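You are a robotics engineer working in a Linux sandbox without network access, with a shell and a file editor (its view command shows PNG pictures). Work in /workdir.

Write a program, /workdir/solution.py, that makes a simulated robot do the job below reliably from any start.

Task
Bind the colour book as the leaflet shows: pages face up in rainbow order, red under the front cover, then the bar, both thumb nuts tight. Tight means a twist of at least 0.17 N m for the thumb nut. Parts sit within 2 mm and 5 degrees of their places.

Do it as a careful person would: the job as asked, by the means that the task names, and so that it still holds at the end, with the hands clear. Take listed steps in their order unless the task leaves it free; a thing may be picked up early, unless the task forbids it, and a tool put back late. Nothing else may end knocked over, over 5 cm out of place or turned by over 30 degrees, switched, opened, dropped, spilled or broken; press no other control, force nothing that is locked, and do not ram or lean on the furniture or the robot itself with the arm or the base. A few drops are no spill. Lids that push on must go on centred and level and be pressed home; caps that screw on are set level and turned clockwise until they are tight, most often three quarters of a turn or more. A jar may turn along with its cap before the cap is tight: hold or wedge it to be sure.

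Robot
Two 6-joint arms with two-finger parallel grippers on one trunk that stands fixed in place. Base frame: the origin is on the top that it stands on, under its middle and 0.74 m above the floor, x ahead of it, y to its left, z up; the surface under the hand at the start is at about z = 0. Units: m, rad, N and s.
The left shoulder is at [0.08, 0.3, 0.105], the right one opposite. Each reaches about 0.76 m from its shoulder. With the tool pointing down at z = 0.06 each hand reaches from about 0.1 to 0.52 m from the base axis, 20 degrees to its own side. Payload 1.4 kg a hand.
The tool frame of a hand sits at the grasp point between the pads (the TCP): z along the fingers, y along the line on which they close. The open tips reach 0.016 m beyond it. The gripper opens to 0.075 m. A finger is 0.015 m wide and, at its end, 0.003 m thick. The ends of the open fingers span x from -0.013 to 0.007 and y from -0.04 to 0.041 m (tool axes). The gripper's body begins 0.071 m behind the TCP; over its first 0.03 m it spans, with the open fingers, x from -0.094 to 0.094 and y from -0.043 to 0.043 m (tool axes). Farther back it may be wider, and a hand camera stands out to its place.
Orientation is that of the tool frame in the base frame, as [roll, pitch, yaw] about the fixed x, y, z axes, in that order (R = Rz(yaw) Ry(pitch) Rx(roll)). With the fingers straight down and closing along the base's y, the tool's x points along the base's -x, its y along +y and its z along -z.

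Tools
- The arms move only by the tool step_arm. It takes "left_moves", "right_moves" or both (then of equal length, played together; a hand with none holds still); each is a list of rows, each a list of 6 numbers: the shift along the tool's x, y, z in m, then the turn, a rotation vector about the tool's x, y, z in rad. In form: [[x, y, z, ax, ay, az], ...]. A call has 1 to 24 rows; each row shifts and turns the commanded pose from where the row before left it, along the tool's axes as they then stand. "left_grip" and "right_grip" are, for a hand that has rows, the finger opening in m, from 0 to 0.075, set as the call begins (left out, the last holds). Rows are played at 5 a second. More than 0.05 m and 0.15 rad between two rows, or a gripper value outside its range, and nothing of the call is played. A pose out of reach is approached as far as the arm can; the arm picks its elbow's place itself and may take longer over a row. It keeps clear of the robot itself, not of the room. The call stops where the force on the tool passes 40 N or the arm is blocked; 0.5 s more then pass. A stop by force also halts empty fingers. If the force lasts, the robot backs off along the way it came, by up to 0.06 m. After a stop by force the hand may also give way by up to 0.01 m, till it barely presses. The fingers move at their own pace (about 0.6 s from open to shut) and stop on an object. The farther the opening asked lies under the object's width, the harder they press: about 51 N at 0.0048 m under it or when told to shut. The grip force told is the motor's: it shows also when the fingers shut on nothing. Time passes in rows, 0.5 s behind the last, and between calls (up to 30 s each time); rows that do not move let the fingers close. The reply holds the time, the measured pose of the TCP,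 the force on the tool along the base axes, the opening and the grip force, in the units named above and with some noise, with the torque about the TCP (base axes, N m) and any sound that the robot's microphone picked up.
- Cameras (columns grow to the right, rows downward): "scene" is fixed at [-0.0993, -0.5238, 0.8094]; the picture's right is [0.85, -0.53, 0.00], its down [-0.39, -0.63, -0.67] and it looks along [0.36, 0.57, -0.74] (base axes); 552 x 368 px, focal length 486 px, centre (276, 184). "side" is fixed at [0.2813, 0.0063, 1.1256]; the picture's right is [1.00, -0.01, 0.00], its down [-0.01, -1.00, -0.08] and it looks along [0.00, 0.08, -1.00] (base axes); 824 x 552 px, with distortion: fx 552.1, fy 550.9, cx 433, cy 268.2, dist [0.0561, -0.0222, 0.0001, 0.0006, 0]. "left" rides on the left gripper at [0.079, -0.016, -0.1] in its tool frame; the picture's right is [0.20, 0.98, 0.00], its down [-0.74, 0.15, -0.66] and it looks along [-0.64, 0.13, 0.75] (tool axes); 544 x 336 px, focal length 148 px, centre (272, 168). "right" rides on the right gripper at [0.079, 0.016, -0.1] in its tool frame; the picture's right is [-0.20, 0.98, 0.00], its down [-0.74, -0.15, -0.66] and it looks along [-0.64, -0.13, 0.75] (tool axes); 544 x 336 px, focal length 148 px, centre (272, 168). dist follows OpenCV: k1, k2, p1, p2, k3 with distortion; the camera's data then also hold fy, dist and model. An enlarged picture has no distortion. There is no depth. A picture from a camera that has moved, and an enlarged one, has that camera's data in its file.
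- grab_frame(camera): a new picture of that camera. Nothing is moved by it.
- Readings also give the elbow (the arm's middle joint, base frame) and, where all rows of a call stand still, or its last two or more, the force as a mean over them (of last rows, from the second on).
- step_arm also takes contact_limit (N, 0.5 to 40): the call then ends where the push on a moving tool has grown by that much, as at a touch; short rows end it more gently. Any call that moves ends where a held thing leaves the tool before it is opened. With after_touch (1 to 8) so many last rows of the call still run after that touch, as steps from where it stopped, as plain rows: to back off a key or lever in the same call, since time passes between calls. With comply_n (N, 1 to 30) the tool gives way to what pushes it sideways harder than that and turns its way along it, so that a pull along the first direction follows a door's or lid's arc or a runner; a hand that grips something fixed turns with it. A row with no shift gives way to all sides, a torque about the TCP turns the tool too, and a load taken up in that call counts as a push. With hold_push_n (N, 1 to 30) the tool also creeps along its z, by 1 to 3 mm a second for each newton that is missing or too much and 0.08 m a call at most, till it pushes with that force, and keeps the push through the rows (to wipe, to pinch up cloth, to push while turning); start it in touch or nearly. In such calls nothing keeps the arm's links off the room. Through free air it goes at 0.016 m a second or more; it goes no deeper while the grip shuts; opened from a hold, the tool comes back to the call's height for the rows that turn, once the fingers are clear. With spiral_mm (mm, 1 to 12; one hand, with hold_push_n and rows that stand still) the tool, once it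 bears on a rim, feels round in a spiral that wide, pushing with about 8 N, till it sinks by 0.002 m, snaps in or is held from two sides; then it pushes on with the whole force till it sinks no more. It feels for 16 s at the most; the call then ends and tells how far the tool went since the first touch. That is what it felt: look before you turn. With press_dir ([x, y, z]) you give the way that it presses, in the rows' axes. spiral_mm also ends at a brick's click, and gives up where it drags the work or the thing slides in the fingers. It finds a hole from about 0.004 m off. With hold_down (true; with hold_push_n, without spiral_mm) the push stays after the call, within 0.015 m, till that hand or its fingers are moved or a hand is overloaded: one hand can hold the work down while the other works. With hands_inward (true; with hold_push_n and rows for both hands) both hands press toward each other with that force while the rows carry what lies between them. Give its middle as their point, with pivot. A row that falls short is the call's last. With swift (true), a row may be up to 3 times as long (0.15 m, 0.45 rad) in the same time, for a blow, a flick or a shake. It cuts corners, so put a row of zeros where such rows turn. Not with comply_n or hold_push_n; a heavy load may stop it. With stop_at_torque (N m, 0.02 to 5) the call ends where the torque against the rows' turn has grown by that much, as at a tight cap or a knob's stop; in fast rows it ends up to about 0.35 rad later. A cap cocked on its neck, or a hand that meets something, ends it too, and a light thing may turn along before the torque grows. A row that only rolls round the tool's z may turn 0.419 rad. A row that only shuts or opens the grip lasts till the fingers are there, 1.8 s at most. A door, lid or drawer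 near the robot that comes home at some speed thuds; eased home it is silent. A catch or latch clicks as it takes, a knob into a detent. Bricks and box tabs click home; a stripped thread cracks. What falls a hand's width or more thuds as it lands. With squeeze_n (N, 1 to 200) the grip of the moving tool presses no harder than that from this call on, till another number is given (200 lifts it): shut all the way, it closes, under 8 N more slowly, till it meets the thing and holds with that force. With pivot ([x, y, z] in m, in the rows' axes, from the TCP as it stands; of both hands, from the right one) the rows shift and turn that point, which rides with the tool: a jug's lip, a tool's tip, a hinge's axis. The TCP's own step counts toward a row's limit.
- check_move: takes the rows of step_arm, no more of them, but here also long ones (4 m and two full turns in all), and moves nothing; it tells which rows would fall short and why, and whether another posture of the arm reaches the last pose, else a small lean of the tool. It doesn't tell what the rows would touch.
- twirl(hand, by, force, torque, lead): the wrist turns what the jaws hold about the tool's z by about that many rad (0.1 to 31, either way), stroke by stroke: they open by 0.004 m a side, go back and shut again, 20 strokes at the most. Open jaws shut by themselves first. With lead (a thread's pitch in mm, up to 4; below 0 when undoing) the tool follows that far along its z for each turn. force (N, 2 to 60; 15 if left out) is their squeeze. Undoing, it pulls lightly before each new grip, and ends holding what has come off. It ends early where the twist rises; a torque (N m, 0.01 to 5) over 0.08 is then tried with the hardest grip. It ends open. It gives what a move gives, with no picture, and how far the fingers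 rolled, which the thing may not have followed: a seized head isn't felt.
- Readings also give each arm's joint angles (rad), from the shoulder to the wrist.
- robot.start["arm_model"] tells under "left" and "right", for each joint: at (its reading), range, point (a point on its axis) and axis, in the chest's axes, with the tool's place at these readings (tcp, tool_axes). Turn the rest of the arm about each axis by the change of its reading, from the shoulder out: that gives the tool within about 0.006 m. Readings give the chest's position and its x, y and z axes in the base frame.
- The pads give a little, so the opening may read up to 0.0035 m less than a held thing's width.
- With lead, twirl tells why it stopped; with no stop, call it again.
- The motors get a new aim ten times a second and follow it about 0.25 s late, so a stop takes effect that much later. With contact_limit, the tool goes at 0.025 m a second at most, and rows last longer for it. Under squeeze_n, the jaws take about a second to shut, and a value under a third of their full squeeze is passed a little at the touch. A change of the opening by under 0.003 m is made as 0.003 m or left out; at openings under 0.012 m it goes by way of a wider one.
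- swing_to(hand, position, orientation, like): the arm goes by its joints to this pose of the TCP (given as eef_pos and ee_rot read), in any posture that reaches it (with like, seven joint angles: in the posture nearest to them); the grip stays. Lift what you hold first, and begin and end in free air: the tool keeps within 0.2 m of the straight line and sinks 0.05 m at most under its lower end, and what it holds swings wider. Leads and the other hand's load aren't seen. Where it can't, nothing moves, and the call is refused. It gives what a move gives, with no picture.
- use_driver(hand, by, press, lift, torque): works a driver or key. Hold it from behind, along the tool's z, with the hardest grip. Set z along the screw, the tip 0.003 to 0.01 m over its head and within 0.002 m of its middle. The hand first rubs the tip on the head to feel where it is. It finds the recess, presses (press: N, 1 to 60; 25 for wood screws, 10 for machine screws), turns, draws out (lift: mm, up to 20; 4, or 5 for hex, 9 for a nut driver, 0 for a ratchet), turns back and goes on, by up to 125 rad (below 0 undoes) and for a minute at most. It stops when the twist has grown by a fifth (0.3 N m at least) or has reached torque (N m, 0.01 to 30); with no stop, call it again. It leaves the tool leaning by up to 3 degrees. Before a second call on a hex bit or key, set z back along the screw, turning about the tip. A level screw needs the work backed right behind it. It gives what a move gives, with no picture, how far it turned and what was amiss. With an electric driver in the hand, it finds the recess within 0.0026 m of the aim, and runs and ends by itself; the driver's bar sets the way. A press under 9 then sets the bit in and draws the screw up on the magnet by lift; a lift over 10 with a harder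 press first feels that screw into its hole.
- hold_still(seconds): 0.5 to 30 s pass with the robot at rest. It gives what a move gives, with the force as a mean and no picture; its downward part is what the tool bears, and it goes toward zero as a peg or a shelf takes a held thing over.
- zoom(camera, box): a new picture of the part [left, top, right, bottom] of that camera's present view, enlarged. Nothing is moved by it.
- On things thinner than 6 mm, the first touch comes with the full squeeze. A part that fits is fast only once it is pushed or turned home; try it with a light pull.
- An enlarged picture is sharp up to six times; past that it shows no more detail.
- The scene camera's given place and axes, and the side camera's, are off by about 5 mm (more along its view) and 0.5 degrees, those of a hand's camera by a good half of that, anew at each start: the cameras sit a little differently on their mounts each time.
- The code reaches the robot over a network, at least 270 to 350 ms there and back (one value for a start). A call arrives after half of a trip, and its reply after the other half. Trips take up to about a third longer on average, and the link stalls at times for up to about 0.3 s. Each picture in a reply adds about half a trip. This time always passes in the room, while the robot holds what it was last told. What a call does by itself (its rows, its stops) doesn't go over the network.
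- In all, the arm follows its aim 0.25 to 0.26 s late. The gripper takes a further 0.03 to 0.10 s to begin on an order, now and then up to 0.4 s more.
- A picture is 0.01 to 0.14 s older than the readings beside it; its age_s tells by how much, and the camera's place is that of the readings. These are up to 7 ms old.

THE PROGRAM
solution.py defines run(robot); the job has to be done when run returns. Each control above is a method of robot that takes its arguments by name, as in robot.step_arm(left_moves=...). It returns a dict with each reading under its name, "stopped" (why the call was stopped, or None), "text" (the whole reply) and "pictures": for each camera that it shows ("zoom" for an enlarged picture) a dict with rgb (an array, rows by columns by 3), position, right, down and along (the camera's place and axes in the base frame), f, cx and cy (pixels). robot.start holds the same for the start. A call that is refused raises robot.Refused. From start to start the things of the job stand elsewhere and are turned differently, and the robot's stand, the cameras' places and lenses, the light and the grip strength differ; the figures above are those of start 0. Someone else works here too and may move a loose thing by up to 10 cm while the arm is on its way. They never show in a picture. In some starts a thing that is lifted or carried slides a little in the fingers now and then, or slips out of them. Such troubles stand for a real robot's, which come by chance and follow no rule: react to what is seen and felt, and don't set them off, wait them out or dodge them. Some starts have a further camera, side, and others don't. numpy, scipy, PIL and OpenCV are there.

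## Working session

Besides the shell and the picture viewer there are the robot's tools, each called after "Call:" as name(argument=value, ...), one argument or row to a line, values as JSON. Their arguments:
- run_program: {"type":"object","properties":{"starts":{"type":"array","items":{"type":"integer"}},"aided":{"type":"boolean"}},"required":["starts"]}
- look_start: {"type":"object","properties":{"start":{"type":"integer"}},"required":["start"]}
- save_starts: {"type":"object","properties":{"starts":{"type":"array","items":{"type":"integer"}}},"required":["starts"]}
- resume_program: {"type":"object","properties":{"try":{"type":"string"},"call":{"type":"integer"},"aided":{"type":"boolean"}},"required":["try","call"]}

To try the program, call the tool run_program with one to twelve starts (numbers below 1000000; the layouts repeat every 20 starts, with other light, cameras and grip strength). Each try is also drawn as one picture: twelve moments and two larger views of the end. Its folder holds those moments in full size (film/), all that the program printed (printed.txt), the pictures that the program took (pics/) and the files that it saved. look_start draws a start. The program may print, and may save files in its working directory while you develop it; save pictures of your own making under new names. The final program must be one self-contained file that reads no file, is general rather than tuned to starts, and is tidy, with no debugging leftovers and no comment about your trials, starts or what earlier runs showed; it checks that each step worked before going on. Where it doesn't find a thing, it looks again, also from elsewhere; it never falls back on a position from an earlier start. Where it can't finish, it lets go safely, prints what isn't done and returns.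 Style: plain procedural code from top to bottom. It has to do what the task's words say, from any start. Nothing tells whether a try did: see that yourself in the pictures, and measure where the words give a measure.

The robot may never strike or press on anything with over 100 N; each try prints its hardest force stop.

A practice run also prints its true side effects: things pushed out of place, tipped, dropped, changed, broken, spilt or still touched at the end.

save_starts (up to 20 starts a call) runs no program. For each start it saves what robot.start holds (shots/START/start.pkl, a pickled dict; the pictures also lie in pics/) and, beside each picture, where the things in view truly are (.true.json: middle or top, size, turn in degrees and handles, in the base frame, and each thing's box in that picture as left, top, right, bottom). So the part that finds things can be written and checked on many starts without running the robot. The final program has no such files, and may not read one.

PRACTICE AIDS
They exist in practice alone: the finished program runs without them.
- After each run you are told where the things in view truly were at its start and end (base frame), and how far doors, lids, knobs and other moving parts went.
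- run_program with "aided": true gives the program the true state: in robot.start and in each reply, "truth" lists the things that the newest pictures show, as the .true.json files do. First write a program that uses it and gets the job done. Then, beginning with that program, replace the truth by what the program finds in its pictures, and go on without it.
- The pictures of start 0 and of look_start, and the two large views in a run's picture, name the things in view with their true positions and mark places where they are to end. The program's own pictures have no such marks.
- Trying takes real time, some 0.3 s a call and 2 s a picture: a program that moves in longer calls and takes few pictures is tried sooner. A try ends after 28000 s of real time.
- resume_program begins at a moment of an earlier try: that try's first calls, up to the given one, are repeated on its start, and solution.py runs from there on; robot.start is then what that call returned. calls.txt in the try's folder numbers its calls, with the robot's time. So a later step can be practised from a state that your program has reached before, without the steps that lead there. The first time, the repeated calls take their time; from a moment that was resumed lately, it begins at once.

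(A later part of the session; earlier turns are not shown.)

```bash
cd /workdir && ls && ls dev && wc -l dev/*.py && cat build.sh && cat dev/const.py dev/geo.py
```

```text
__pycache__
build.sh
dev
mont.py
pics
runs
shots
solution.py
start0
arm.py
cal1.py
cal2.py
col.pkl
const.py
det.py
e1.py
e10.py
e2.py
e3.py
e4.py
e5.py
e6.py
e7.py
e8.py
e9.py
ed.py
embed.py
err.py
geo.py
hand.py
kin.py
load.py
lows.py
lows2.py
mkstate.py
n1.py
nut.py
nuts.py
old026
seek.py
show.sh
sol_026.txt
sol_029.txt
stat.py
t.sh
trace.py
vis.py
vis0.py
   361 dev/arm.py
    41 dev/cal1.py
    45 dev/cal2.py
    68 dev/const.py
   108 dev/det.py
    37 dev/e1.py
    19 dev/e10.py
    70 dev/e2.py
    85 dev/e3.py
   111 dev/e4.py
    27 dev/e5.py
    45 dev/e6.py
    50 dev/e7.py
    16 dev/e8.py
    36 dev/e9.py
     8 dev/ed.py
    10 dev/embed.py
    14 dev/err.py
    61 dev/geo.py
   424 dev/hand.py
    42 dev/kin.py
    36 dev/load.py
    24 dev/lows.py
    19 dev/lows2.py
    27 dev/mkstate.py
   123 dev/n1.py
   257 dev/nut.py
    22 dev/nuts.py
   195 dev/seek.py
    17 dev/stat.py
   104 dev/trace.py
   251 dev/vis.py
    27 dev/vis0.py
  2780 total
cd /workdir/dev; cat $(for f in "$@"; do echo $f.py; done) > ../solution.py; python3 -m py_compile ../solution.py
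"""Binds the colour book: threads the pages, the front cover and the bar on the posts, and tightens both nuts.

Each hand's camera finds the parts by their outlines, and the same sightings calibrate the arms.
Units are m, rad, N and s. Poses are 4 x 4 matrices in the base frame.
"""
import cv2
import numpy as np
from scipy.optimize import linear_sum_assignment
from scipy.spatial.transform import Rotation

inv = np.linalg.inv
norm = np.linalg.norm
MM = 0.001
DEG = np.pi / 180

# The kit. The layers are listed from the back cover up, as the leaflet shows them.
LAYERS = ['pink page', 'purple page', 'blue page', 'green page', 'yellow page', 'orange page', 'red page',
          'front cover', 'bar']
NUTS = ['first nut', 'second nut']
HUE_AND_SATURATION = {'pink page': (-14, 0.44), 'purple page': (-79, 0.58), 'blue page': (-143, 0.65),
                      'green page': (104, 0.7), 'yellow page': (44, 0.75), 'orange page': (26, 0.8),
                      'red page': (7, 0.85), 'front cover': (40, 0.2)}
SIZE = {'page': (0.150, 0.054, 0.003), 'front cover': (0.150, 0.054, 0.004), 'back cover': (0.150, 0.054, 0.005),
        'bar': (0.150, 0.018, 0.008), 'nut': (0.0253, 0.0253, 0.012)}
LAID_OUT_ON = {'page': 0.014, 'front cover': 0.014, 'back cover': 0.0, 'bar': 0.006, 'nut': 0.006}
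HOLE_X, HOLE_Y, HOLE_RADIUS, BORE_RADIUS = 0.048, 0.018, 0.0035, 0.0033
NUT_FLATS, NUT_WHEEL, BOSS_RADIUS, LEAD_IN, PITCH = 14, 0.0091, 0.007, 0.0043, 0.001
POST_RADIUS, POST_LENGTH, THREAD_LENGTH, TIP_RADIUS, CHAMFER = 0.00295, 0.043, 0.011, 0.002, 0.0015

# The robot. A finger's outline is given from its inner face, in tool axes.
JOINTS = [0, 1, 3, 4, 5, 6]
FRICTION = np.array([[-5, -21, -19, -18, -16, -16], [5, 17, 14, 16, 16, 15]]) / 1000
STIFFNESS = np.array([80, 80, 80, 10, 10, 10])
FRICTION_MARGIN, LEAST_CREEP = np.array([2, 2, 2, 4, 4, 4]) / 1000, 0.0018
ERROR_MEAN = np.r_[np.zeros(6), -0.003, -0.001, 0, -0.001, -0.002, -0.0015, np.zeros(12)]
ERROR_SPREAD = np.r_[[0.025] * 5, 0.05, 0.002, 0.001, 0.0005, 0.001, 0.002, 0.001, [6 * MM] * 3, 0.01, 0.025, 0.025,
                     [0.5 * MM] * 3, [0.006] * 3]
FINGER = MM * np.array([[6.1, 25.1, -55.3], [5.8, 7.7, -13.3], [5.7, 2.9, 13.6], [6.0, 0.5, 15.7],
                        [-6.4, 0.0, 13.4], [-60.6, 2.4, -48.0]])
FINGER_EDGES = [(12, 0.3, 0.95), (14, 0.0, 1.0), (1, 0.5, 0.5), (3, 0.2, 0.8), (14, 0.02, 0.6)]
PALM = np.array([[x, y, z] for x, z in ((-0.08, -0.056), (0.02, -0.064), (0.02, -0.12), (-0.08, -0.12))
                 for y in (-0.06, 0.06)])
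BODY = np.array([[x, y, z] for x in np.linspace(-0.094, 0.094, 7) for y in (-0.043, 0, 0.043) for z in (-0.071, -0.13)])
OPEN, TRAVEL_HEIGHT, EASY_REACH, FULL_REACH, MOST_LEAN = 0.075, 0.08, 0.378, 0.5, 40 * DEG

# How each kind is handled: how far below its top the fingertips go, the squeeze, and where it waits beside the posts.
GRIP_DEPTH = {'page': 0.0055, 'front cover': 0.0065, 'bar': 0.0062, 'nut': 0.008}
SQUEEZE = {'page': 35, 'front cover': 35, 'bar': 35, 'nut': 50}
ASIDE = {'page': 0.0155, 'front cover': 0.0155, 'bar': 0.045}
HOVER, CLEARANCE = 0.035, 0.0022

# Tightening: the twist to reach, the most to risk, the most it may grow with each rad, and the least that is felt.
# The hand presses down on the nut so that the book doesn't turn along, the harder the greater the twist.
TIGHT, TOO_TIGHT, TWIST_PER_RAD, FELT_TWIST = 0.225, 0.27, 0.75, 0.06
PRESS, PRESS_PER_TWIST, MOST_PRESS = 11, 60, 32

# Places to look from, for the left arm: distance from its shoulder, bearing and the tool's heading in degrees.
VIEWPOINTS = [(0.27, 0, 0), (0.30, 35, 10), (0.18, 5, 35), (0.21, -35, -50), (0.32, -35, 0), (0.33, -42, -85),
              (0.30, -62, -55), (0.17, -45, -30), (0.34, -10, 40), (0.34, 15, -40), (0.21, 55, 55), (0.35, 45, 90)]
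SURVEYED = 6

# Pictures. Spreads tell how far a guessed pose may be off, as shifts and turns.
OPPONENT = np.array([[0.2, 0.7, 0.4], [0.2, -0.7, 0.4], [0.2, 0, -0.8]], np.float32)
FAINT_EDGE, EDGE_NOISE = 2.5, 0.8
ROUGH = np.array([6 * MM, 6 * MM, 7 * MM, 0.05, 0.05, 0.06])
NEAR = np.array([3 * MM, 3 * MM, 2 * MM, 0.03, 0.03, 0.03])
LEVEL = np.array([1, 1, 0.4, 0.15, 0.15, 1])
HALF_TURN = np.diag([-1.0, -1.0, 1.0, 1.0])


# ---------------------------------------------------------------- poses

def turn(vector):
    return cv2.Rodrigues(np.asarray(vector, float))[0]


def turn_of(R):
    return Rotation.from_matrix(R).as_rotvec()


def pose(R=np.eye(3), p=(0, 0, 0)):
    T = np.eye(4)
    T[:3, :3], T[:3, 3] = R, p
    return T


def shift(x=0.0, y=0.0, z=0.0):
    return pose(p=(x, y, z))


def level(p, yaw):
    return pose(turn([0, 0, yaw]), p)


def tilted(angle):
    return pose(turn([0, angle, 0]))


def yaw_of(T):
    return np.arctan2(T[1, 0], T[0, 0])


def tilt_of(T):
    return np.arccos(np.clip(T[2, 2], -1, 1))


def wrap(angle):
    return (angle + np.pi) % (2 * np.pi) - np.pi


def apply(T, X):
    return np.asarray(X) @ T[:3, :3].T + T[:3, 3]


def gap(A, B):
    """The shift and turn, in base axes, that lead from pose B to pose A."""
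    return np.r_[A[:3, 3] - B[:3, 3], turn_of(A[:3, :3] @ B[:3, :3].T)]


def moved(T, d):
    return pose(turn(d[3:]) @ T[:3, :3], T[:3, 3] + d[:3])


def distance(A, B):
    return norm((A - B)[:2, 3])


def levelled(T):
    return level(T[:3, 3], yaw_of(T))
```

```bash
cd /workdir && cat dev/vis.py
```

```text
# ---------------------------------------------------------------- outlines
# A part's frame sits in the middle of its top face: x along it, y toward its holes, z up.
# An outline is an array of rows: a point, the edge's direction there, the number of the edge.

def line(a, b, number, step=3 * MM):
    a, b = np.array(a, float), np.array(b, float)
    n = max(2, int(norm(b - a) / step))
    t = (np.arange(n)[:, None] + 0.5) / n
    return np.c_[a + t * (b - a), np.tile((b - a) / norm(b - a), (n, 1)), np.full(n, number)]


def arc(centre, radius, number, n=14, middle=0.0, span=2 * np.pi):
    a = middle + span * ((np.arange(n) + 0.5) / n - 0.5)
    c, s, z = np.cos(a), np.sin(a), np.zeros(n)
    return np.c_[np.c_[c, s, z] * radius + centre, -s, c, z, z + number]


def kind_of(name):
    return name if name in SIZE else name.split()[-1]


def symmetries(kind):
    """The turns that leave a part as it is."""
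    n = {'bar': 2, 'nut': NUT_FLATS}.get(kind, 1)
    return [level([0, 0, 0], 2 * np.pi * i / n) for i in range(n)]


def holes(kind):
    if kind == 'nut':
        return np.zeros((1, 3))
    y = 0.0 if kind == 'bar' else HOLE_Y
    return np.array([[-HOLE_X, y, 0], [HOLE_X, y, 0]])


def nut_outline(eye):
    """The edges of a nut: 0 and 1 the near and far rim of its wheel, 2 its flanks, 4 its bore and 6 its boss."""
    _, width, height = SIZE['nut']
    from_top = eye[2] > -NUT_WHEEL / 2
    near, far = (0, -NUT_WHEEL) if from_top else (-NUT_WHEEL, 0)
    corners, down = arc([0, 0, near], width / 2, 0, NUT_FLATS, np.pi / 2)[:, :3], [0, 0, far - near]
    edges = [arc([0, 0, 0 if from_top else -height], BORE_RADIUS, 4, 12)]
    for a, b in zip(corners, np.roll(corners, -1, axis=0)):
        edges.append(line(a, b, 0, 1.8 * MM))
        if (eye - (a + b) / 2)[:2] @ (a + b)[:2] > 0.2 * norm(eye[:2]) * width:
            edges.append(line(a + down, b + down, 1, 1.8 * MM))
    across = np.cross([0, 0, 1], eye) / (norm(eye[:2]) + 1e-9) * 0.495 * width
    if norm(eye[:2]) > 0.5 * abs(eye[2]):
        edges += [line(across * side, across * side - [0, 0, NUT_WHEEL], 2, 2 * MM) for side in (-1, 1)]
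    if not from_top:
        edges += [arc([0, 0, -z], BOSS_RADIUS, 6, 9, np.arctan2(eye[1], eye[0]), 2.4) for z in (NUT_WHEEL, height)]
    return np.vstack(edges)


def outline(kind, eye):
    """The edges of a part as seen from a point in its frame."""
    if kind == 'nut':
        return nut_outline(eye)
    length, width, height = SIZE[kind]
    corners = np.array([[-1, -1], [1, -1], [1, 1], [-1, 1], [-1, -1]]) * [length / 2, width / 2]
    edges = []
    for i in range(4):
        a, b = corners[i], corners[i + 1]
        z = -height if (b - a)[1] * (eye[0] - a[0]) > (b - a)[0] * (eye[1] - a[1]) else 0
        edges.append(line([*a, z], [*b, z], i, (2 if i % 2 else 4) * MM))
    if kind != 'back cover':
        edges += [arc(centre, HOLE_RADIUS, 4 + i) for i, centre in enumerate(holes(kind))]
    return np.vstack(edges)


def post_outline(eye, length):
    """The edges of some length of the posts' tips, as seen from a point in the back cover's frame."""
    edges = []
    for i, foot in enumerate(holes('back cover')):
        tip = foot + [0, 0, POST_LENGTH]
        to_eye = eye - tip
        across = np.cross([0, 0, 1], to_eye) / norm(to_eye[:2]) * POST_RADIUS
        shoulder, away = tip - [0, 0, CHAMFER], np.arctan2(-to_eye[1], -to_eye[0])
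        edges.append(arc(tip, TIP_RADIUS, 10 + i, 20))
        steep = (POST_RADIUS - TIP_RADIUS) * to_eye[2] / (CHAMFER * norm(to_eye[:2]))
        hidden = np.arccos(min(1.0, steep))
        edges += [arc(shoulder, POST_RADIUS, 12 + i, 8 if hidden < 0.8 else 2, away + side * (hidden + np.pi / 2) / 2,
                      np.pi / 2 - hidden) for side in (-1, 1)]
        edges += [line(shoulder + across * side, tip + across * side - [0, 0, length], 14 + i, 0.9 * MM)
                  for side in (-1, 1) if length > 2 * CHAMFER]
    return np.vstack(edges)


def solid_of(kind, T):
    length, width, height = SIZE[kind]
    if kind == 'nut':
        rim = arc([0, 0, 0], width / 2, 0, 16)[:, :2]
    else:
        rim = [(x * length / 2, y * width / 2) for x in (-1, 1) for y in (-1, 1)]
    return apply(T, [[x, y, z] for x, y in rim for z in (0, -height)])


def finger_outline(width):
    corners = FINGER + [0, width / 2, 0]
    return [corners * [1, side, 1] for side in (-1, 1)]


# ---------------------------------------------------------------- pictures

def camera_of(picture):
    U, _, V = np.linalg.svd(np.c_[picture['right'], picture['down'], picture['along']])
    return pose(U @ V, picture['position'])


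def project(view, X):
    P = apply(inv(view['camera']), X)
    return P[..., :2] / np.maximum(P[..., 2:], 0.005) * view['f'] + view['centre']


def sample(image, uv):
    flat = uv.reshape(-1, uv.shape[-2], 2).astype(np.float32).clip(-9999, 9999)
    out = cv2.remap(image, flat, None, cv2.INTER_LINEAR)
    return out.reshape(uv.shape[:-1] + image.shape[2:])


def make_view(picture, camera, tool=None, width=0.0):
    """A picture with the pose of its camera, and the part of it that the gripper leaves clear."""
    rgb = np.asarray(picture['rgb'], np.float32)
    view = dict(rgb=rgb, camera=camera, tool=tool, f=picture['f'], fields={},
                centre=np.array([picture['cx'], picture['cy']]) - 0.5)
    view['image'] = cv2.GaussianBlur(rgb @ OPPONENT, (0, 0), 0.7)
    view['clear'] = np.pad(np.ones(np.subtract(rgb.shape[:2], 4), np.float32), 2)
    return view if tool is None else without(view, [apply(tool, solid) for solid in finger_outline(width) + [PALM]])


def without(view, solids, margin=3):
    """The same view, less what some convex solids hide."""
    hidden = np.zeros(view['clear'].shape, np.uint8)
    for solid in solids:
        corners = project(view, solid).clip(-9999, 9999).round().astype(np.int32)
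        cv2.fillPoly(hidden, [cv2.convexHull(corners)], 1)
    hidden = cv2.dilate(hidden, np.ones((2 * margin + 1, 2 * margin + 1)))
    return dict(view, clear=view['clear'] * (1 - hidden), fields={})


def through_hole(view, kind, T, hole):
    """The same view, less all that doesn't show through one hole of a part."""
    clear = view['clear']
    for z in (0, -SIZE[kind][2]):
        rim = project(view, apply(T, arc(holes(kind)[hole] + [0, 0, z], HOLE_RADIUS - 0.3 * MM, 0, 24)[:, :3]))
        clear = clear * cv2.fillPoly(np.zeros_like(clear), [rim.round().astype(np.int32)], 1)
    return dict(view, clear=clear, fields={})


def edge_field(image):
    """Thin edges as vectors of doubled angle, of length 1 where the edge is plain to see."""
    gx, gy = cv2.Sobel(image, -1, 1, 0) / 8, cv2.Sobel(image, -1, 0, 1) / 8
    z = ((gx + 1j * gy) ** 2).sum(2)
    g, angle = np.sqrt(np.abs(z)), np.angle(z) / 2
    grid = np.dstack(np.meshgrid(np.arange(g.shape[1]), np.arange(g.shape[0])))
    normal = np.dstack([np.cos(angle), np.sin(angle)])
    ridge = (g >= sample(g, grid + normal)) & (g >= sample(g, grid - normal))
    strength = ridge * g ** 2 / (g ** 2 + FAINT_EDGE ** 2)
    return (np.dstack([np.cos(2 * angle), np.sin(2 * angle)]) * strength[..., None]).astype(np.float32)


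def blurred_field(view, blur):
    fields = view['fields']
    if 0 not in fields:
        fields[0] = edge_field(view['image']) * view['clear'][..., None]
    if blur not in fields:
        fields[blur] = cv2.GaussianBlur(fields[0], (0, 0), blur) * (blur * 2.5)
    return fields[blur]


def normals_at(view, X, along):
    uv = project(view, X)
    t = project(view, X + along * 1e-4) - uv
    return uv, t[..., ::-1] * [-1, 1] / (norm(t, axis=-1, keepdims=True) + 1e-12)


def match(view, edges, T, offsets, blur):
    """How well an outline lies on the picture's edges at each of many offsets from a pose."""
    R = Rotation.from_rotvec(offsets[:, 3:]).as_matrix() @ T[:3, :3]
    X = edges[:, :3] @ R.transpose(0, 2, 1) + (T[:3, 3] + offsets[:, :3])[:, None]
    uv, n = normals_at(view, X, edges[:, 3:6] @ R.transpose(0, 2, 1))
    z = sample(blurred_field(view, blur), uv)
    fit = z[..., 0] * (n[..., 0] ** 2 - n[..., 1] ** 2) + z[..., 1] * 2 * n[..., 0] * n[..., 1]
    return (fit.clip(-0.2, 1) + 0.3 * (1 - sample(view['clear'], uv))).mean(1)


def eye_in(view, T):
    return apply(inv(T), view['camera'][:3, 3])


def pixel_size(view, T):
    return apply(inv(view['camera']), T[:3, 3])[2] / view['f']


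def search(view, edges, T, spread):
    """A random search, from coarse to fine, for the pose near T that fits an outline best."""
    rng = np.random.default_rng(0)
    spread = np.asarray(spread, float)
    reach = max(spread[:3].max(), spread[3:].max() * np.abs(edges[:, :3]).max() / 2) / pixel_size(view, T)
    offsets = rng.normal(size=(1200, 6)) * spread
    offsets[0] = 0
    for step in range(9):
        blur = min((1, 1.5, 2, 3, 4, 6), key=lambda b: abs(b - reach * 0.4 * 0.7 ** step))
        score = match(view, edges, T, offsets, blur) - 0.003 * ((offsets / (spread + 1e-9)) ** 2).sum(1)
        best = offsets[np.argsort(-score)[:30]]
        noise = (best[rng.integers(30, size=300)] - best[rng.integers(30, size=300)]) * 0.4
        noise += rng.normal(size=(300, 6)) * spread * 0.3 * 0.7 ** step
        offsets = np.vstack([best, best[rng.integers(30, size=300)] + noise])
    return moved(T, offsets[0])


def edge_hits(view, edges, T, reach):
    """For each point of an outline: its pixel, its normal, how far off the edge is, and how sure that is."""
    uv, n = normals_at(view, apply(T, edges[:, :3]), edges[:, 3:6] @ T[:3, :3].T)
    s = np.arange(-reach - 0.75, reach + 0.76, 0.25)
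    across = uv[:, None] + n[:, None] * s[:, None]
    along = n[:, None, ::-1] * [-0.7, 0.7]
    profile = sum(sample(view['image'], across + k * along) for k in (-1, 0, 1)) / 3
    g = norm(profile[:, 4:] - profile[:, :-4], axis=2)
    g, s = (g[:, :-2] + 2 * g[:, 1:-1] + g[:, 2:]) / 4, s[3:-3]
    peaks = (g[:, 1:-1] >= g[:, :-2]) & (g[:, 1:-1] >= g[:, 2:])
    k = (peaks * g[:, 1:-1] * np.exp(-0.5 * (s[1:-1] / reach * 1.5) ** 2)).argmax(1)
    rows = np.arange(len(g))
    a, b, c = g[rows, k], g[rows, k + 1], g[rows, k + 2]
    offset = s[k + 1] + 0.125 * ((a - c) / (a - 2 * b + c - 1e-6)).clip(-1, 1)
    clear = sample(view['clear'], uv) > 0.99
    return uv, n, offset, clear * peaks[rows, k] * b ** 2 / (b ** 2 + FAINT_EDGE ** 2), clear


def refine(view, edges, T, prior, spread, reaches=(3, 2, 2, 1.5)):
    """Fits an outline to a fraction of a pixel."""
    stiffness = np.diag(1 / (np.asarray(spread) + 1e-7) ** 2)
    for reach in reaches:
        uv, n, offset, weight, clear = edge_hits(view, edges, T, reach)
        J = np.array([((project(view, apply(moved(T, d), edges[:, :3])) - uv) * n).sum(1) / 1e-5
                      for d in np.eye(6) * 1e-5]).T
        d = np.zeros(6)
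        for _ in range(5):
            w = weight / (1 + ((J @ d - offset) / (reach / 4)) ** 2) / EDGE_NOISE ** 2
            information = J.T @ (J * w[:, None])
            d = np.linalg.solve(information + stiffness, J.T @ (w * offset) + stiffness @ gap(prior, T))
        T = moved(T, d)
    return dict(pose=T, information=information, numbers=edges[:, 6], clear=clear,
                hits=weight * (np.abs(J @ d - offset) < 1.0))


def support(fit, *numbers, least=5):
    """The share of some edges that was found, of what was in view; None if too little was in view."""
    chosen = np.isin(fit['numbers'], numbers) & fit['clear']
    return float(fit['hits'][chosen].mean()) if chosen.sum() >= least else None
```

```bash
cd /workdir && cat dev/det.py
```

```text
# ---------------------------------------------------------------- finding parts

def candidates(view, kind, height, count):
    """Level poses at which a part's outline shows in the picture, laid flat as seen from above."""
    cell = (1.0 if kind == 'nut' else 1.5) * MM
    centre = view['camera'][:2, 3] + 0.13 * view['camera'][:2, 2]
    xs, ys = (np.arange(c - 0.26, c + 0.26, cell) for c in centre)
    ground = np.dstack([*np.meshgrid(xs, ys), np.full((len(ys), len(xs)), height)])
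    uv = project(view, ground)
    clear = cv2.erode(sample(view['clear'], uv), np.ones((3, 3)))
    field = cv2.GaussianBlur(edge_field(sample(view['image'], uv)) * clear[..., None], (0, 0), 1.5) * 3.75
    edges = outline(kind, np.array([0, 0, 1.0]))
    edges = edges[edges[:, 6] != 1] if kind == 'nut' else edges[edges[:, 6] < 4]
    yaws = [0.0] if kind == 'nut' else np.arange(-90, 90, 3) * DEG
    r = int(np.abs(edges[:, :2]).max() * 1.1 / cell) + 2
    scores = []
    for yaw in yaws:
        col, row = (apply(level([0, 0, 0], yaw), edges[:, :3])[:, :2] / cell + r).round().astype(int).T
        angle = 2 * (np.arctan2(edges[:, 4], edges[:, 3]) + yaw + np.pi / 2)
        kernel = np.zeros((2, 2 * r + 1, 2 * r + 1), np.float32)
        kernel[:, row, col] = np.array([np.cos(angle), np.sin(angle)]) / len(edges)
        scores.append(sum(cv2.filter2D(field[..., i], -1, kernel[i], borderType=cv2.BORDER_CONSTANT)
                          for i in range(2)))
    best, which = np.max(scores, 0), np.argmax(scores, 0)
    peaks = np.argwhere((best == cv2.dilate(best, np.ones((11, 11)))) & (best > 0.22))
    peaks = sorted(map(tuple, peaks), key=lambda at: -best[at])[:count]
    return [level(ground[at], yaws[which[at]]) for at in peaks]


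def colours_at(view, T, points):
    uv = project(view, apply(T, points))
    return sample(view['rgb'], uv)[sample(view['clear'], uv) > 0.99]


def hole_contrast(view, kind, T):
    """How plainly the less plain of a part's holes shows at a pose."""
    contrasts = []
    for centre in holes(kind):
        inner, outer = (colours_at(view, T, arc(centre, r, 0, 12)[:, :3]) for r in (1.8 * MM, 6.2 * MM))
        if min(len(inner), len(outer)) > 8:
            around = np.median(outer, 0)
            contrasts.append((norm(inner - around, axis=1).mean() - norm(outer - around, axis=1).mean())
                             / (norm(around) + 40))
    return min(contrasts, default=0.0)


def face_colour(view, kind, T):
    """Hue in degrees, saturation and brightness of the plain strip that carries the holes."""
    if kind == 'nut':
        points = arc([0, 0, 0], 8 * MM, 0, 24)[:, :3]
    else:
        xs = np.r_[-0.069, -0.062, np.linspace(-0.036, 0.036, 9), 0.062, 0.069]
        points = np.array([[x, holes(kind)[0, 1] + y, 0] for x in xs for y in (-4 * MM, 4 * MM)])
    colours = colours_at(view, T, points)
    colour = np.median(colours, 0) if len(colours) else np.zeros(3)
    return cv2.cvtColor(colour.reshape(1, 1, 3).astype(np.float32) / 255, cv2.COLOR_RGB2HSV)[0, 0]


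def colour_gap(a, b):
    """How unlike two colours are. Glare changes the saturation much more than the hue, unless the colour is pale."""
    hue = wrap((a[0] - b[0]) * DEG) / (10 * DEG) * min(a[1], b[1], 0.4) / 0.4
    return np.hypot(hue, (min(a[1], 0.6) - min(b[1], 0.6)) / 0.15)


def navy(colour):
    return 205 < colour[0] < 262 and colour[2] < 0.55


def measure(view, kind, guess, spread, turnable=True):
    """Fits a part near a guessed pose. A page is turned end for end if its holes show on the other side."""
    spread = np.r_[spread[:5], 0.2] if kind == 'nut' else spread
    edges = outline(kind, eye_in(view, guess))
    T = search(view, edges if kind in ('nut', 'bar') else edges[edges[:, 6] < 4], guess, spread)
    if turnable and kind in ('page', 'front cover'):
        if hole_contrast(view, kind, T @ HALF_TURN) > hole_contrast(view, kind, T) + 0.04:
            T, guess = T @ HALF_TURN, guess @ HALF_TURN
    fit = refine(view, outline(kind, eye_in(view, T)), T, guess, spread)
    sides = [support(fit, i, least=8) for i in range(2 if kind == 'nut' else 4)]
    return dict(fit, kind=kind, view=view, sides=sorted(side for side in sides if side is not None),
                holes=hole_contrast(view, kind, fit['pose']), colour=face_colour(view, kind, fit['pose']))


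def sound(fit, least=0.5, mean=0.75, count=3):
    """Whether enough of a part's outline was found to rely on the fit."""
    sides = fit['sides']
    return len(sides) >= (2 if fit['kind'] == 'nut' else count) and sides[0] >= least and np.mean(sides) >= mean


def measure_posts(view, book, spread, which=(0, 1), length=0.0095):
    """Fits the posts' tips near a guessed pose of the back cover. Tells for each post how much of it was found."""
    edges = post_outline(eye_in(view, book), length)
    edges = edges[np.isin(edges[:, 6] % 2, which)]
    fit = refine(view, edges, search(view, edges, book, spread), book, spread)
    return dict(fit, found=[support(fit, 10 + i, 12 + i, 14 + i) or 0.0 for i in (0, 1)])


def measure_fallen(view, point):
    """Fits a nut near a point, whether it lies on its boss, on its top or on its side."""
    lies = [(0, 0), (np.pi, 0)] + [(np.pi / 2, yaw) for yaw in np.arange(0, 360, 30) * DEG]
    fits = []
    for tilt, yaw in lies:
        fit = dict(pose=level(point, yaw) @ tilted(tilt) @ shift(z=NUT_WHEEL / 2))
        for size in (7 * MM, 1.5 * MM):
            fit = measure(view, 'nut', fit['pose'], np.array([size, size, size, 0.17, 0.17, 0.17]))
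        fits.append(fit)
    return max(fits, key=lambda fit: (fit['hits'] - 0.55 * fit['clear']).sum())
```

```bash
cd /workdir && cat dev/arm.py
```

```text
# ---------------------------------------------------------------- the arms
# An arm's errors are its joints' offsets, their play, a shift and turn of its base, and one of its camera.
# 'way' tells for each joint which way it last moved, since both play and friction depend on that.

def make_arm(robot, hand):
    start = robot.start
    model, chest = start['arm_model'][hand], np.array(start['chest position'])
    axes = np.array(model['axis'])[JOINTS]
    U, _, V = np.linalg.svd(np.array(model['tool_axes']).T)
    arm = dict(robot=robot, hand=hand, side=1 if hand == 'left' else -1, zero=np.array(model['at'])[JOINTS],
               axes=axes / norm(axes, axis=1)[:, None], points=np.array(model['point'])[JOINTS] + chest,
               limits=np.array(model['range'])[JOINTS].T, tip=pose(U @ V, model['tcp'] + chest),
               errors=ERROR_MEAN.copy(), way=np.zeros(6), lag=FRICTION.copy(), sightings=[], marks=[], load=None,
               twists=[])
    take_reading(arm, start)
    lose_aim(arm)
    arm['given mount'] = arm['mount'] = inv(arm['read']) @ camera_of(start['pictures'][hand])
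    return arm


def forward(arm, q):
    """The tool's pose at these joint angles, and its Jacobian."""
    T, axes, points = np.eye(4), [], []
    for axis, point, angle in zip(arm['axes'], arm['points'], q - arm['zero']):
        axes.append(T[:3, :3] @ axis)
        points.append(apply(T, point))
        R = turn(axis * angle)
        T = T @ pose(R, point - R @ point)
    T = T @ arm['tip']
    return T, np.c_[np.cross(axes, T[:3, 3] - points), axes].T


def inverse(arm, T, q):
    """The joint angles near q for a pose, or None."""
    for _ in range(25):
        here, J = forward(arm, q)
        miss = gap(T, here)
        if np.abs(miss).max() < 1e-6:
            return q
        step = np.linalg.solve(J.T @ J + 1e-6 * np.eye(6), J.T @ miss)
        q = q + step * min(1, 0.4 / np.abs(step).max())
    return None


def tool_of(arm, q=None, way=0):
    """Where the tool truly is, now or at other joint readings."""
    q, way = (arm['q'], arm['way']) if q is None else (q, way)
    offset, play, base, _ = arm['errors'].reshape(4, 6)
    return moved(np.eye(4), base) @ forward(arm, q + offset + play * way)[0]


def slack(arm, q):
    return -1.0 if q is None else min((q - arm['limits'][0]).min(), (arm['limits'][1] - q).min())


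def joints_for(arm, T, near=None):
    """The joint readings, play aside, that truly bring the tool to a pose; None if it is out of reach."""
    if near is None:
        near, bearing = arm['zero'].copy(), bearing_of(arm, T)
        near[[0, 5]] = np.array([bearing, wrap(yaw_of(T @ HALF_TURN) - bearing)]) * np.sign(arm['axes'][[0, 5], 2])
    offset, _, base, _ = arm['errors'].reshape(4, 6)
    q = inverse(arm, inv(moved(np.eye(4), base)) @ T, near + offset)
    return None if q is None or slack(arm, q - offset) < 0.03 else q - offset


def bearing_of(arm, T):
    x, y, _ = T[:3, 3] - arm['points'][0]
    return np.arctan2(y, x)


def reach_to(arm, point):
    """How far out a point lies from the nearer shoulder."""
    return norm(point[:2] - arm['points'][0, :2] * [[1, 1], [1, -1]], axis=1).min()


def room_at(arm, *poses):
    """How far the joints stay from their stops at some poses and at travel height over them."""
    return min(slack(arm, joints_for(arm, P)) for T in poses for P in (T, raised(T)))


def raised(T):
    return shift(z=max(0, TRAVEL_HEIGHT - T[2, 3])) @ T


def pointing_down(lean=0.0):
    """The tool's axes over a level part, its fingers leaning along the part's length."""
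    return pose(np.diag([-1.0, 1.0, -1.0]) @ turn([0, -lean, 0]))


def take_reading(arm, reply):
    hand = arm['hand']
    arm['read'] = pose(Rotation.from_euler('xyz', reply[hand + '_ee_rot']).as_matrix(), reply[hand + '_eef_pos'])
    rough = np.array(reply[hand + '_joint angles'])[JOINTS]
    fine = inverse(arm, arm['read'], rough)
    arm['q'], arm['width'] = rough if fine is None else fine, reply[hand + '_width']
    arm['twist'] = reply[hand + '_ft_torque'][2]


def lose_aim(arm):
    """After a stop the robot's own aim is known only roughly, until it is set anew."""
    arm['aim'], arm['aims'], arm['aim known'] = arm['read'], arm['q'], False


def set_aim(arm):
    rotation = Rotation.from_matrix(arm['read'][:3, :3]).as_euler('xyz')
    arm['aim'], arm['aims'] = arm['read'], arm['q']
    try:
        take_reading(arm, arm['robot'].swing_to(hand=arm['hand'], position=arm['aim'][:3, 3].tolist(),
                                                orientation=rotation.tolist()))
        arm['aim known'] = True
    except arm['robot'].Refused:
        pass


def command(arm, aims, rest=1, **options):
    """Leads the arm's aim through these joint angles. Tells whether it got through without a stop.

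    The robot ignores very small changes of its aim. So the last aim is left and taken up again, within the elbow's
    friction, where that moves nothing.
    """
    rows = []
    if aims and rest:
        aims = aims + [aims[-1] - np.eye(6)[2] * np.copysign(0.01, arm['way'][2]), aims[-1]]
    for q in aims:
        start, d = arm['aim'], gap(forward(arm, q)[0], arm['aim'])
        n = int(max(norm(d[:3]) / 0.048, norm(d[3:]) / 0.145)) + 1
        for i in range(1, n + 1):
            row = gap(inv(arm['aim']) @ moved(start, d * i / n), np.eye(4)).round(4)
            arm['aim'], arm['aims'] = arm['aim'] @ moved(np.eye(4), row), q
            rows.append(row.tolist())
    rows += [[0.0] * 6] * rest
    for i in range(0, len(rows), 24):
        reply = arm['robot'].step_arm(**{arm['hand'] + '_moves': rows[i:i + 24]}, **options)
        take_reading(arm, reply)
        if reply['stopped']:
            lose_aim(arm)
            return False
    return True


def lead(arm, way):
    """How far friction holds each joint behind its aim when it moves one way or the other."""
    return arm['lag'].mean(0) + way * (arm['lag'][1] - arm['lag'][0]) / 2


def follow(arm, path, learn=True, push=0.0, **options):
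    """Goes along joint angles, aiming ahead of each by as much as friction and play hold that joint back.

    With a push, it aims farther by as much as the joints give when the tool presses down with that force.
    """
    play, way, run, aims = arm['errors'][6:12], arm['way'], np.zeros(6), []
    anchor = arm['q'] + play * way
    for q in path:
        moving = np.abs(q - anchor) > 0.002
        now = np.where(moving, np.sign(q - anchor), way)
        run = run * (now == way) + moving * np.abs(q - anchor)
        way, anchor = now, np.where(moving, q, anchor)
        aims.append(q - play * way + lead(arm, way * (run > 0)) - push * forward(arm, q)[1][2] / STIFFNESS)
    arm['way'] = way
    through = command(arm, aims, **options)
    if learn and through and arm['aim known']:
        joints = np.flatnonzero(run > 0.015)
        sides = (way > 0).astype(int)[joints]
        arm['lag'][sides, joints] += 0.3 * (aims[-1] - arm['q'] - lead(arm, way))[joints].clip(-0.008, 0.008)
    return through


def straight(arm, q, T, step):
    """The joint angles on a straight line from q to a true pose, as far as the arm reaches."""
    path, here = [q], tool_of(arm, q)
    d = gap(T, here)
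    n = max(2, int(max(norm(d[:3]) / step, norm(d[3:]) / 0.13)) + 1)
    for i in range(1, n + 1):
        q = joints_for(arm, moved(here, d * i / n), path[-1])
        path.append(path[-1] if q is None else q)
    return path[1:]


def move(arm, *poses, step=0.02, **options):
    path = [arm['q'] + arm['errors'][6:12] * arm['way']]
    for T in poses:
        path += straight(arm, path[-1], T, step)
    return follow(arm, path[1:], **options)


def rise(arm):
    """Draws the tool up to travel height. There the aim is set anew, since it drifts off its record during work."""
    here = tool_of(arm)
    low = here[2, 3] < TRAVEL_HEIGHT - 0.012
    if low and not move(arm, raised(here), learn=False):
        return False
    if low or not arm['aim known']:
        set_aim(arm)
    return True


def travel(arm, T, *further, **options):
    """Takes the tool over everything on the table to a pose, and then on along straight lines."""
    goal = joints_for(arm, raised(T))
    if goal is None or not rise(arm):
        return False
    start, heights = arm['q'], (tool_of(arm)[2, 3], raised(T)[2, 3])
    n = max(2, int(max(np.abs(goal - start).max() / 0.11, abs(goal - start)[[0, 5]].sum() / 0.18)) + 1)
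    path = []
    for share in np.arange(1, n + 1) / n:
        q = start + share * (goal - start)
        on_way = tool_of(arm, q)
        on_way[2, 3] = np.interp(share, (0, 1), heights)
        even = joints_for(arm, on_way, q)
        path.append(q if even is None else even)
    for pose_after in ((T,) if T[2, 3] < TRAVEL_HEIGHT else ()) + further:
        path += straight(arm, path[-1], pose_after, 0.015)
    return follow(arm, path, **options)


def edge_of_friction(arm, way):
    """An aim at which the joints are just short of moving some way, and those with no way are at rest."""
    return arm['q'] + lead(arm, way) - way * FRICTION_MARGIN


def lower_shoulder(arm, depth):
    """Lowers the tool by the shoulder alone, so that the other joints stay stuck where they are."""
    shoulder, lever = np.eye(6)[1], -forward(arm, arm['q'])[1][2, 1]
    start, goal = arm['q'] + lead(arm, shoulder), arm['q'][1] + depth / lever
    arm['way'] = np.where(shoulder, 1.0, arm['way'])
    if not command(arm, [start + shoulder * depth / lever * share for share in (0, 0.35, 0.7, 1)]):
        return False
    short = goal - arm['q'][1]
    return short * lever < 1.2 * MM or command(arm, [arm['aims'] + shoulder * min(short, 0.01)])


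def grip(arm, width, rest=3, **options):
    return command(arm, [], rest, **{arm['hand'] + '_grip': float(width)}, **options)


def viewpoint(arm, reach, bearing, heading):
    bearing, heading = arm['side'] * bearing * DEG, arm['side'] * heading * DEG
    x, y = arm['points'][0, :2] + reach * np.array([np.cos(bearing), np.sin(bearing)])
    return level([x, y, 0.12], heading) @ pointing_down(0.1)


def park(arm):
    home = viewpoint(arm, 0.26, 25, 25)
    return norm(gap(tool_of(arm), home)[:3]) < 0.03 or travel(arm, home, rest=0)


def make_way(arms, arm):
    for other in arms:
        if other is not arm:
            park(other)


# ---------------------------------------------------------------- the hands' cameras

def mount_of(arm):
    return moved(np.eye(4), arm['errors'][18:]) @ arm['mount']


def camera_at(arm):
    return (tool_of(arm) @ mount_of(arm))[:3, 3]


def look(arm, points=None, border=10):
    """A picture from the hand: the whole view, or enlarged round some points."""
    robot, hand = arm['robot'], arm['hand']
    if points is None:
        picture = robot.grab_frame(camera=hand)['pictures'][hand]
    else:
        whole = robot.start['pictures'][hand]
        size = np.array(whole['rgb'].shape[1::-1])
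        lens = dict(camera=tool_of(arm) @ mount_of(arm), f=whole['f'], centre=[whole['cx'], whole['cy']])
        uv = project(lens, points).clip(0, size)
        share = np.clip(((np.ptp(uv, axis=0) + 2 * border) / size).max(), 1 / 6, 1)
        corner = np.clip((uv.min(0) + uv.max(0) - share * size) / 2, 0, size * (1 - share))
        box = np.r_[corner, corner + share * size].round().astype(int).tolist()
        picture = robot.zoom(camera=hand, box=box)['pictures']['zoom']
    q = inverse(arm, camera_of(picture) @ inv(arm['given mount']), arm['q'])
    arm['q'] = arm['q'] if q is None else q
    tool = tool_of(arm)
    return dict(make_view(picture, tool @ mount_of(arm), tool, arm['width']), q=arm['q'], way=arm['way'])


def past_load(arm, view):
    """A view less what the part in the hand hides."""
    load = arm['load']
    return view if load is None else without(view, [solid_of(load['kind'], view['tool'] @ load['pose'])], 2)


def finger_edges(width, eye):
    edges = []
    for corners in finger_outline(width):
        inner_seen = (eye[1] - corners[3, 1]) * corners[3, 1] < 0
        for i, (n, a, b) in enumerate(FINGER_EDGES[:5 if inner_seen else 3]):
            d = corners[i + 1] - corners[i]
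            edges += [np.r_[corners[i] + t * d, d / norm(d), 0] for t in np.linspace(a, b, n)]
    return np.array(edges)


def calibrate_mount(arm):
    """Finds from the fingers' outline where the camera sits on the hand."""
    view = look(arm, apply(tool_of(arm), [[0, -0.075, -0.02], [0, 0.075, -0.02], [0, 0, 0.02], [-0.03, 0, -0.02]]), 6)
    view['clear'][2:-2, 2:-2] = 1
    tool, spread = view['tool'], [3 * MM] * 3 + [0] * 3
    edges = finger_edges(arm['width'], eye_in(view, tool))
    fit = refine(view, edges, search(view, edges, tool, spread), tool, spread)
    if support(fit, 0) < 0.75:
        return False
    arm['mount'] = inv(fit['pose']) @ tool @ arm['mount']
    return True


def carried(a, b):
    """Turns a shift and turn at point a into the same motion at point b."""
    A = np.eye(6)
    A[:3, 3:] = np.cross(np.eye(3), b - a).T
    return A


def calibrate(arm, rounds=5):
    """Finds the arm's errors that make all sightings of level, resting parts agree."""
    n = 24 + 3 * len(arm['marks'])
    for _ in range(rounds):
        stiffness = np.r_[ERROR_SPREAD ** -2, np.ones(n - 24)]
        H, b = np.diag(stiffness), -stiffness * np.r_[arm['errors'] - ERROR_MEAN, np.zeros(n - 24)]
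        offset, play, base, _ = arm['errors'].reshape(4, 6)
        for sighting in arm['sightings']:
            q, way, k = sighting['q'], sighting['way'], sighting['mark']
            tool, J, mark = tool_of(arm, q, way), forward(arm, q + offset)[1], arm['marks'][k]['pose']
            A = np.zeros((6, n))
            A[:, :24] = np.c_[J, J * way, carried(np.zeros(3), tool[:3, 3]), np.kron(np.eye(2), tool[:3, :3])]
            tie = 1 / ((4 * MM) ** 2 * len(arm['sightings']))
            H += tie * A[:3].T @ A[:3]
            b -= tie * A[:3].T @ (tool - forward(arm, q)[0])[:3, 3]
            A = carried(tool[:3, 3], mark[:3, 3]) @ A
            A[[0, 1, 5], 24 + 3 * k + np.arange(3)] = -1
            miss = gap(tool @ mount_of(arm) @ sighting['seen'], mark)
            W = sighting['weight'] / (1 + miss @ sighting['weight'] @ miss / 20)
            H += A.T @ W @ A
            b -= A.T @ W @ miss
        step = np.linalg.solve(H, b)
        arm['errors'] = arm['errors'] + step[:24]
        for mark, (x, y, yaw) in zip(arm['marks'], step[24:].reshape(-1, 3)):
            mark['pose'] = moved(mark['pose'], np.array([x, y, 0, 0, 0, yaw]))


def note_sighting(arm, fit):
    """Keeps a sighting of a part that lies where it was laid out, as a mark for the calibration."""
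    kind, T, view = fit['kind'], fit['pose'], fit['view']
    same = [k for k, mark in enumerate(arm['marks']) if mark['kind'] == kind and distance(mark['pose'], T) < 0.022]
    if not same:
        height = LAID_OUT_ON[kind] + SIZE[kind][2]
        arm['marks'].append(dict(kind=kind, pose=level([*T[:2, 3], height], yaw_of(T)), colours=[]))
    k = same[0] if same else len(arm['marks']) - 1
    arm['marks'][k]['colours'].append(fit['colour'])
    if abs(wrap(yaw_of(T) - yaw_of(arm['marks'][k]['pose']))) > np.pi / 2:
        T = T @ HALF_TURN
    floor = np.diag([0.3 * MM, 0.3 * MM, 0.4 * MM, 0.004, 0.004, 1e3 if kind == 'nut' else 0.001]) ** 2
    arm['sightings'].append(dict(q=view['q'], way=view['way'], mark=k, seen=inv(view['camera']) @ T,
                                 weight=inv(inv(fit['information'] + np.eye(6)) + floor)))
```

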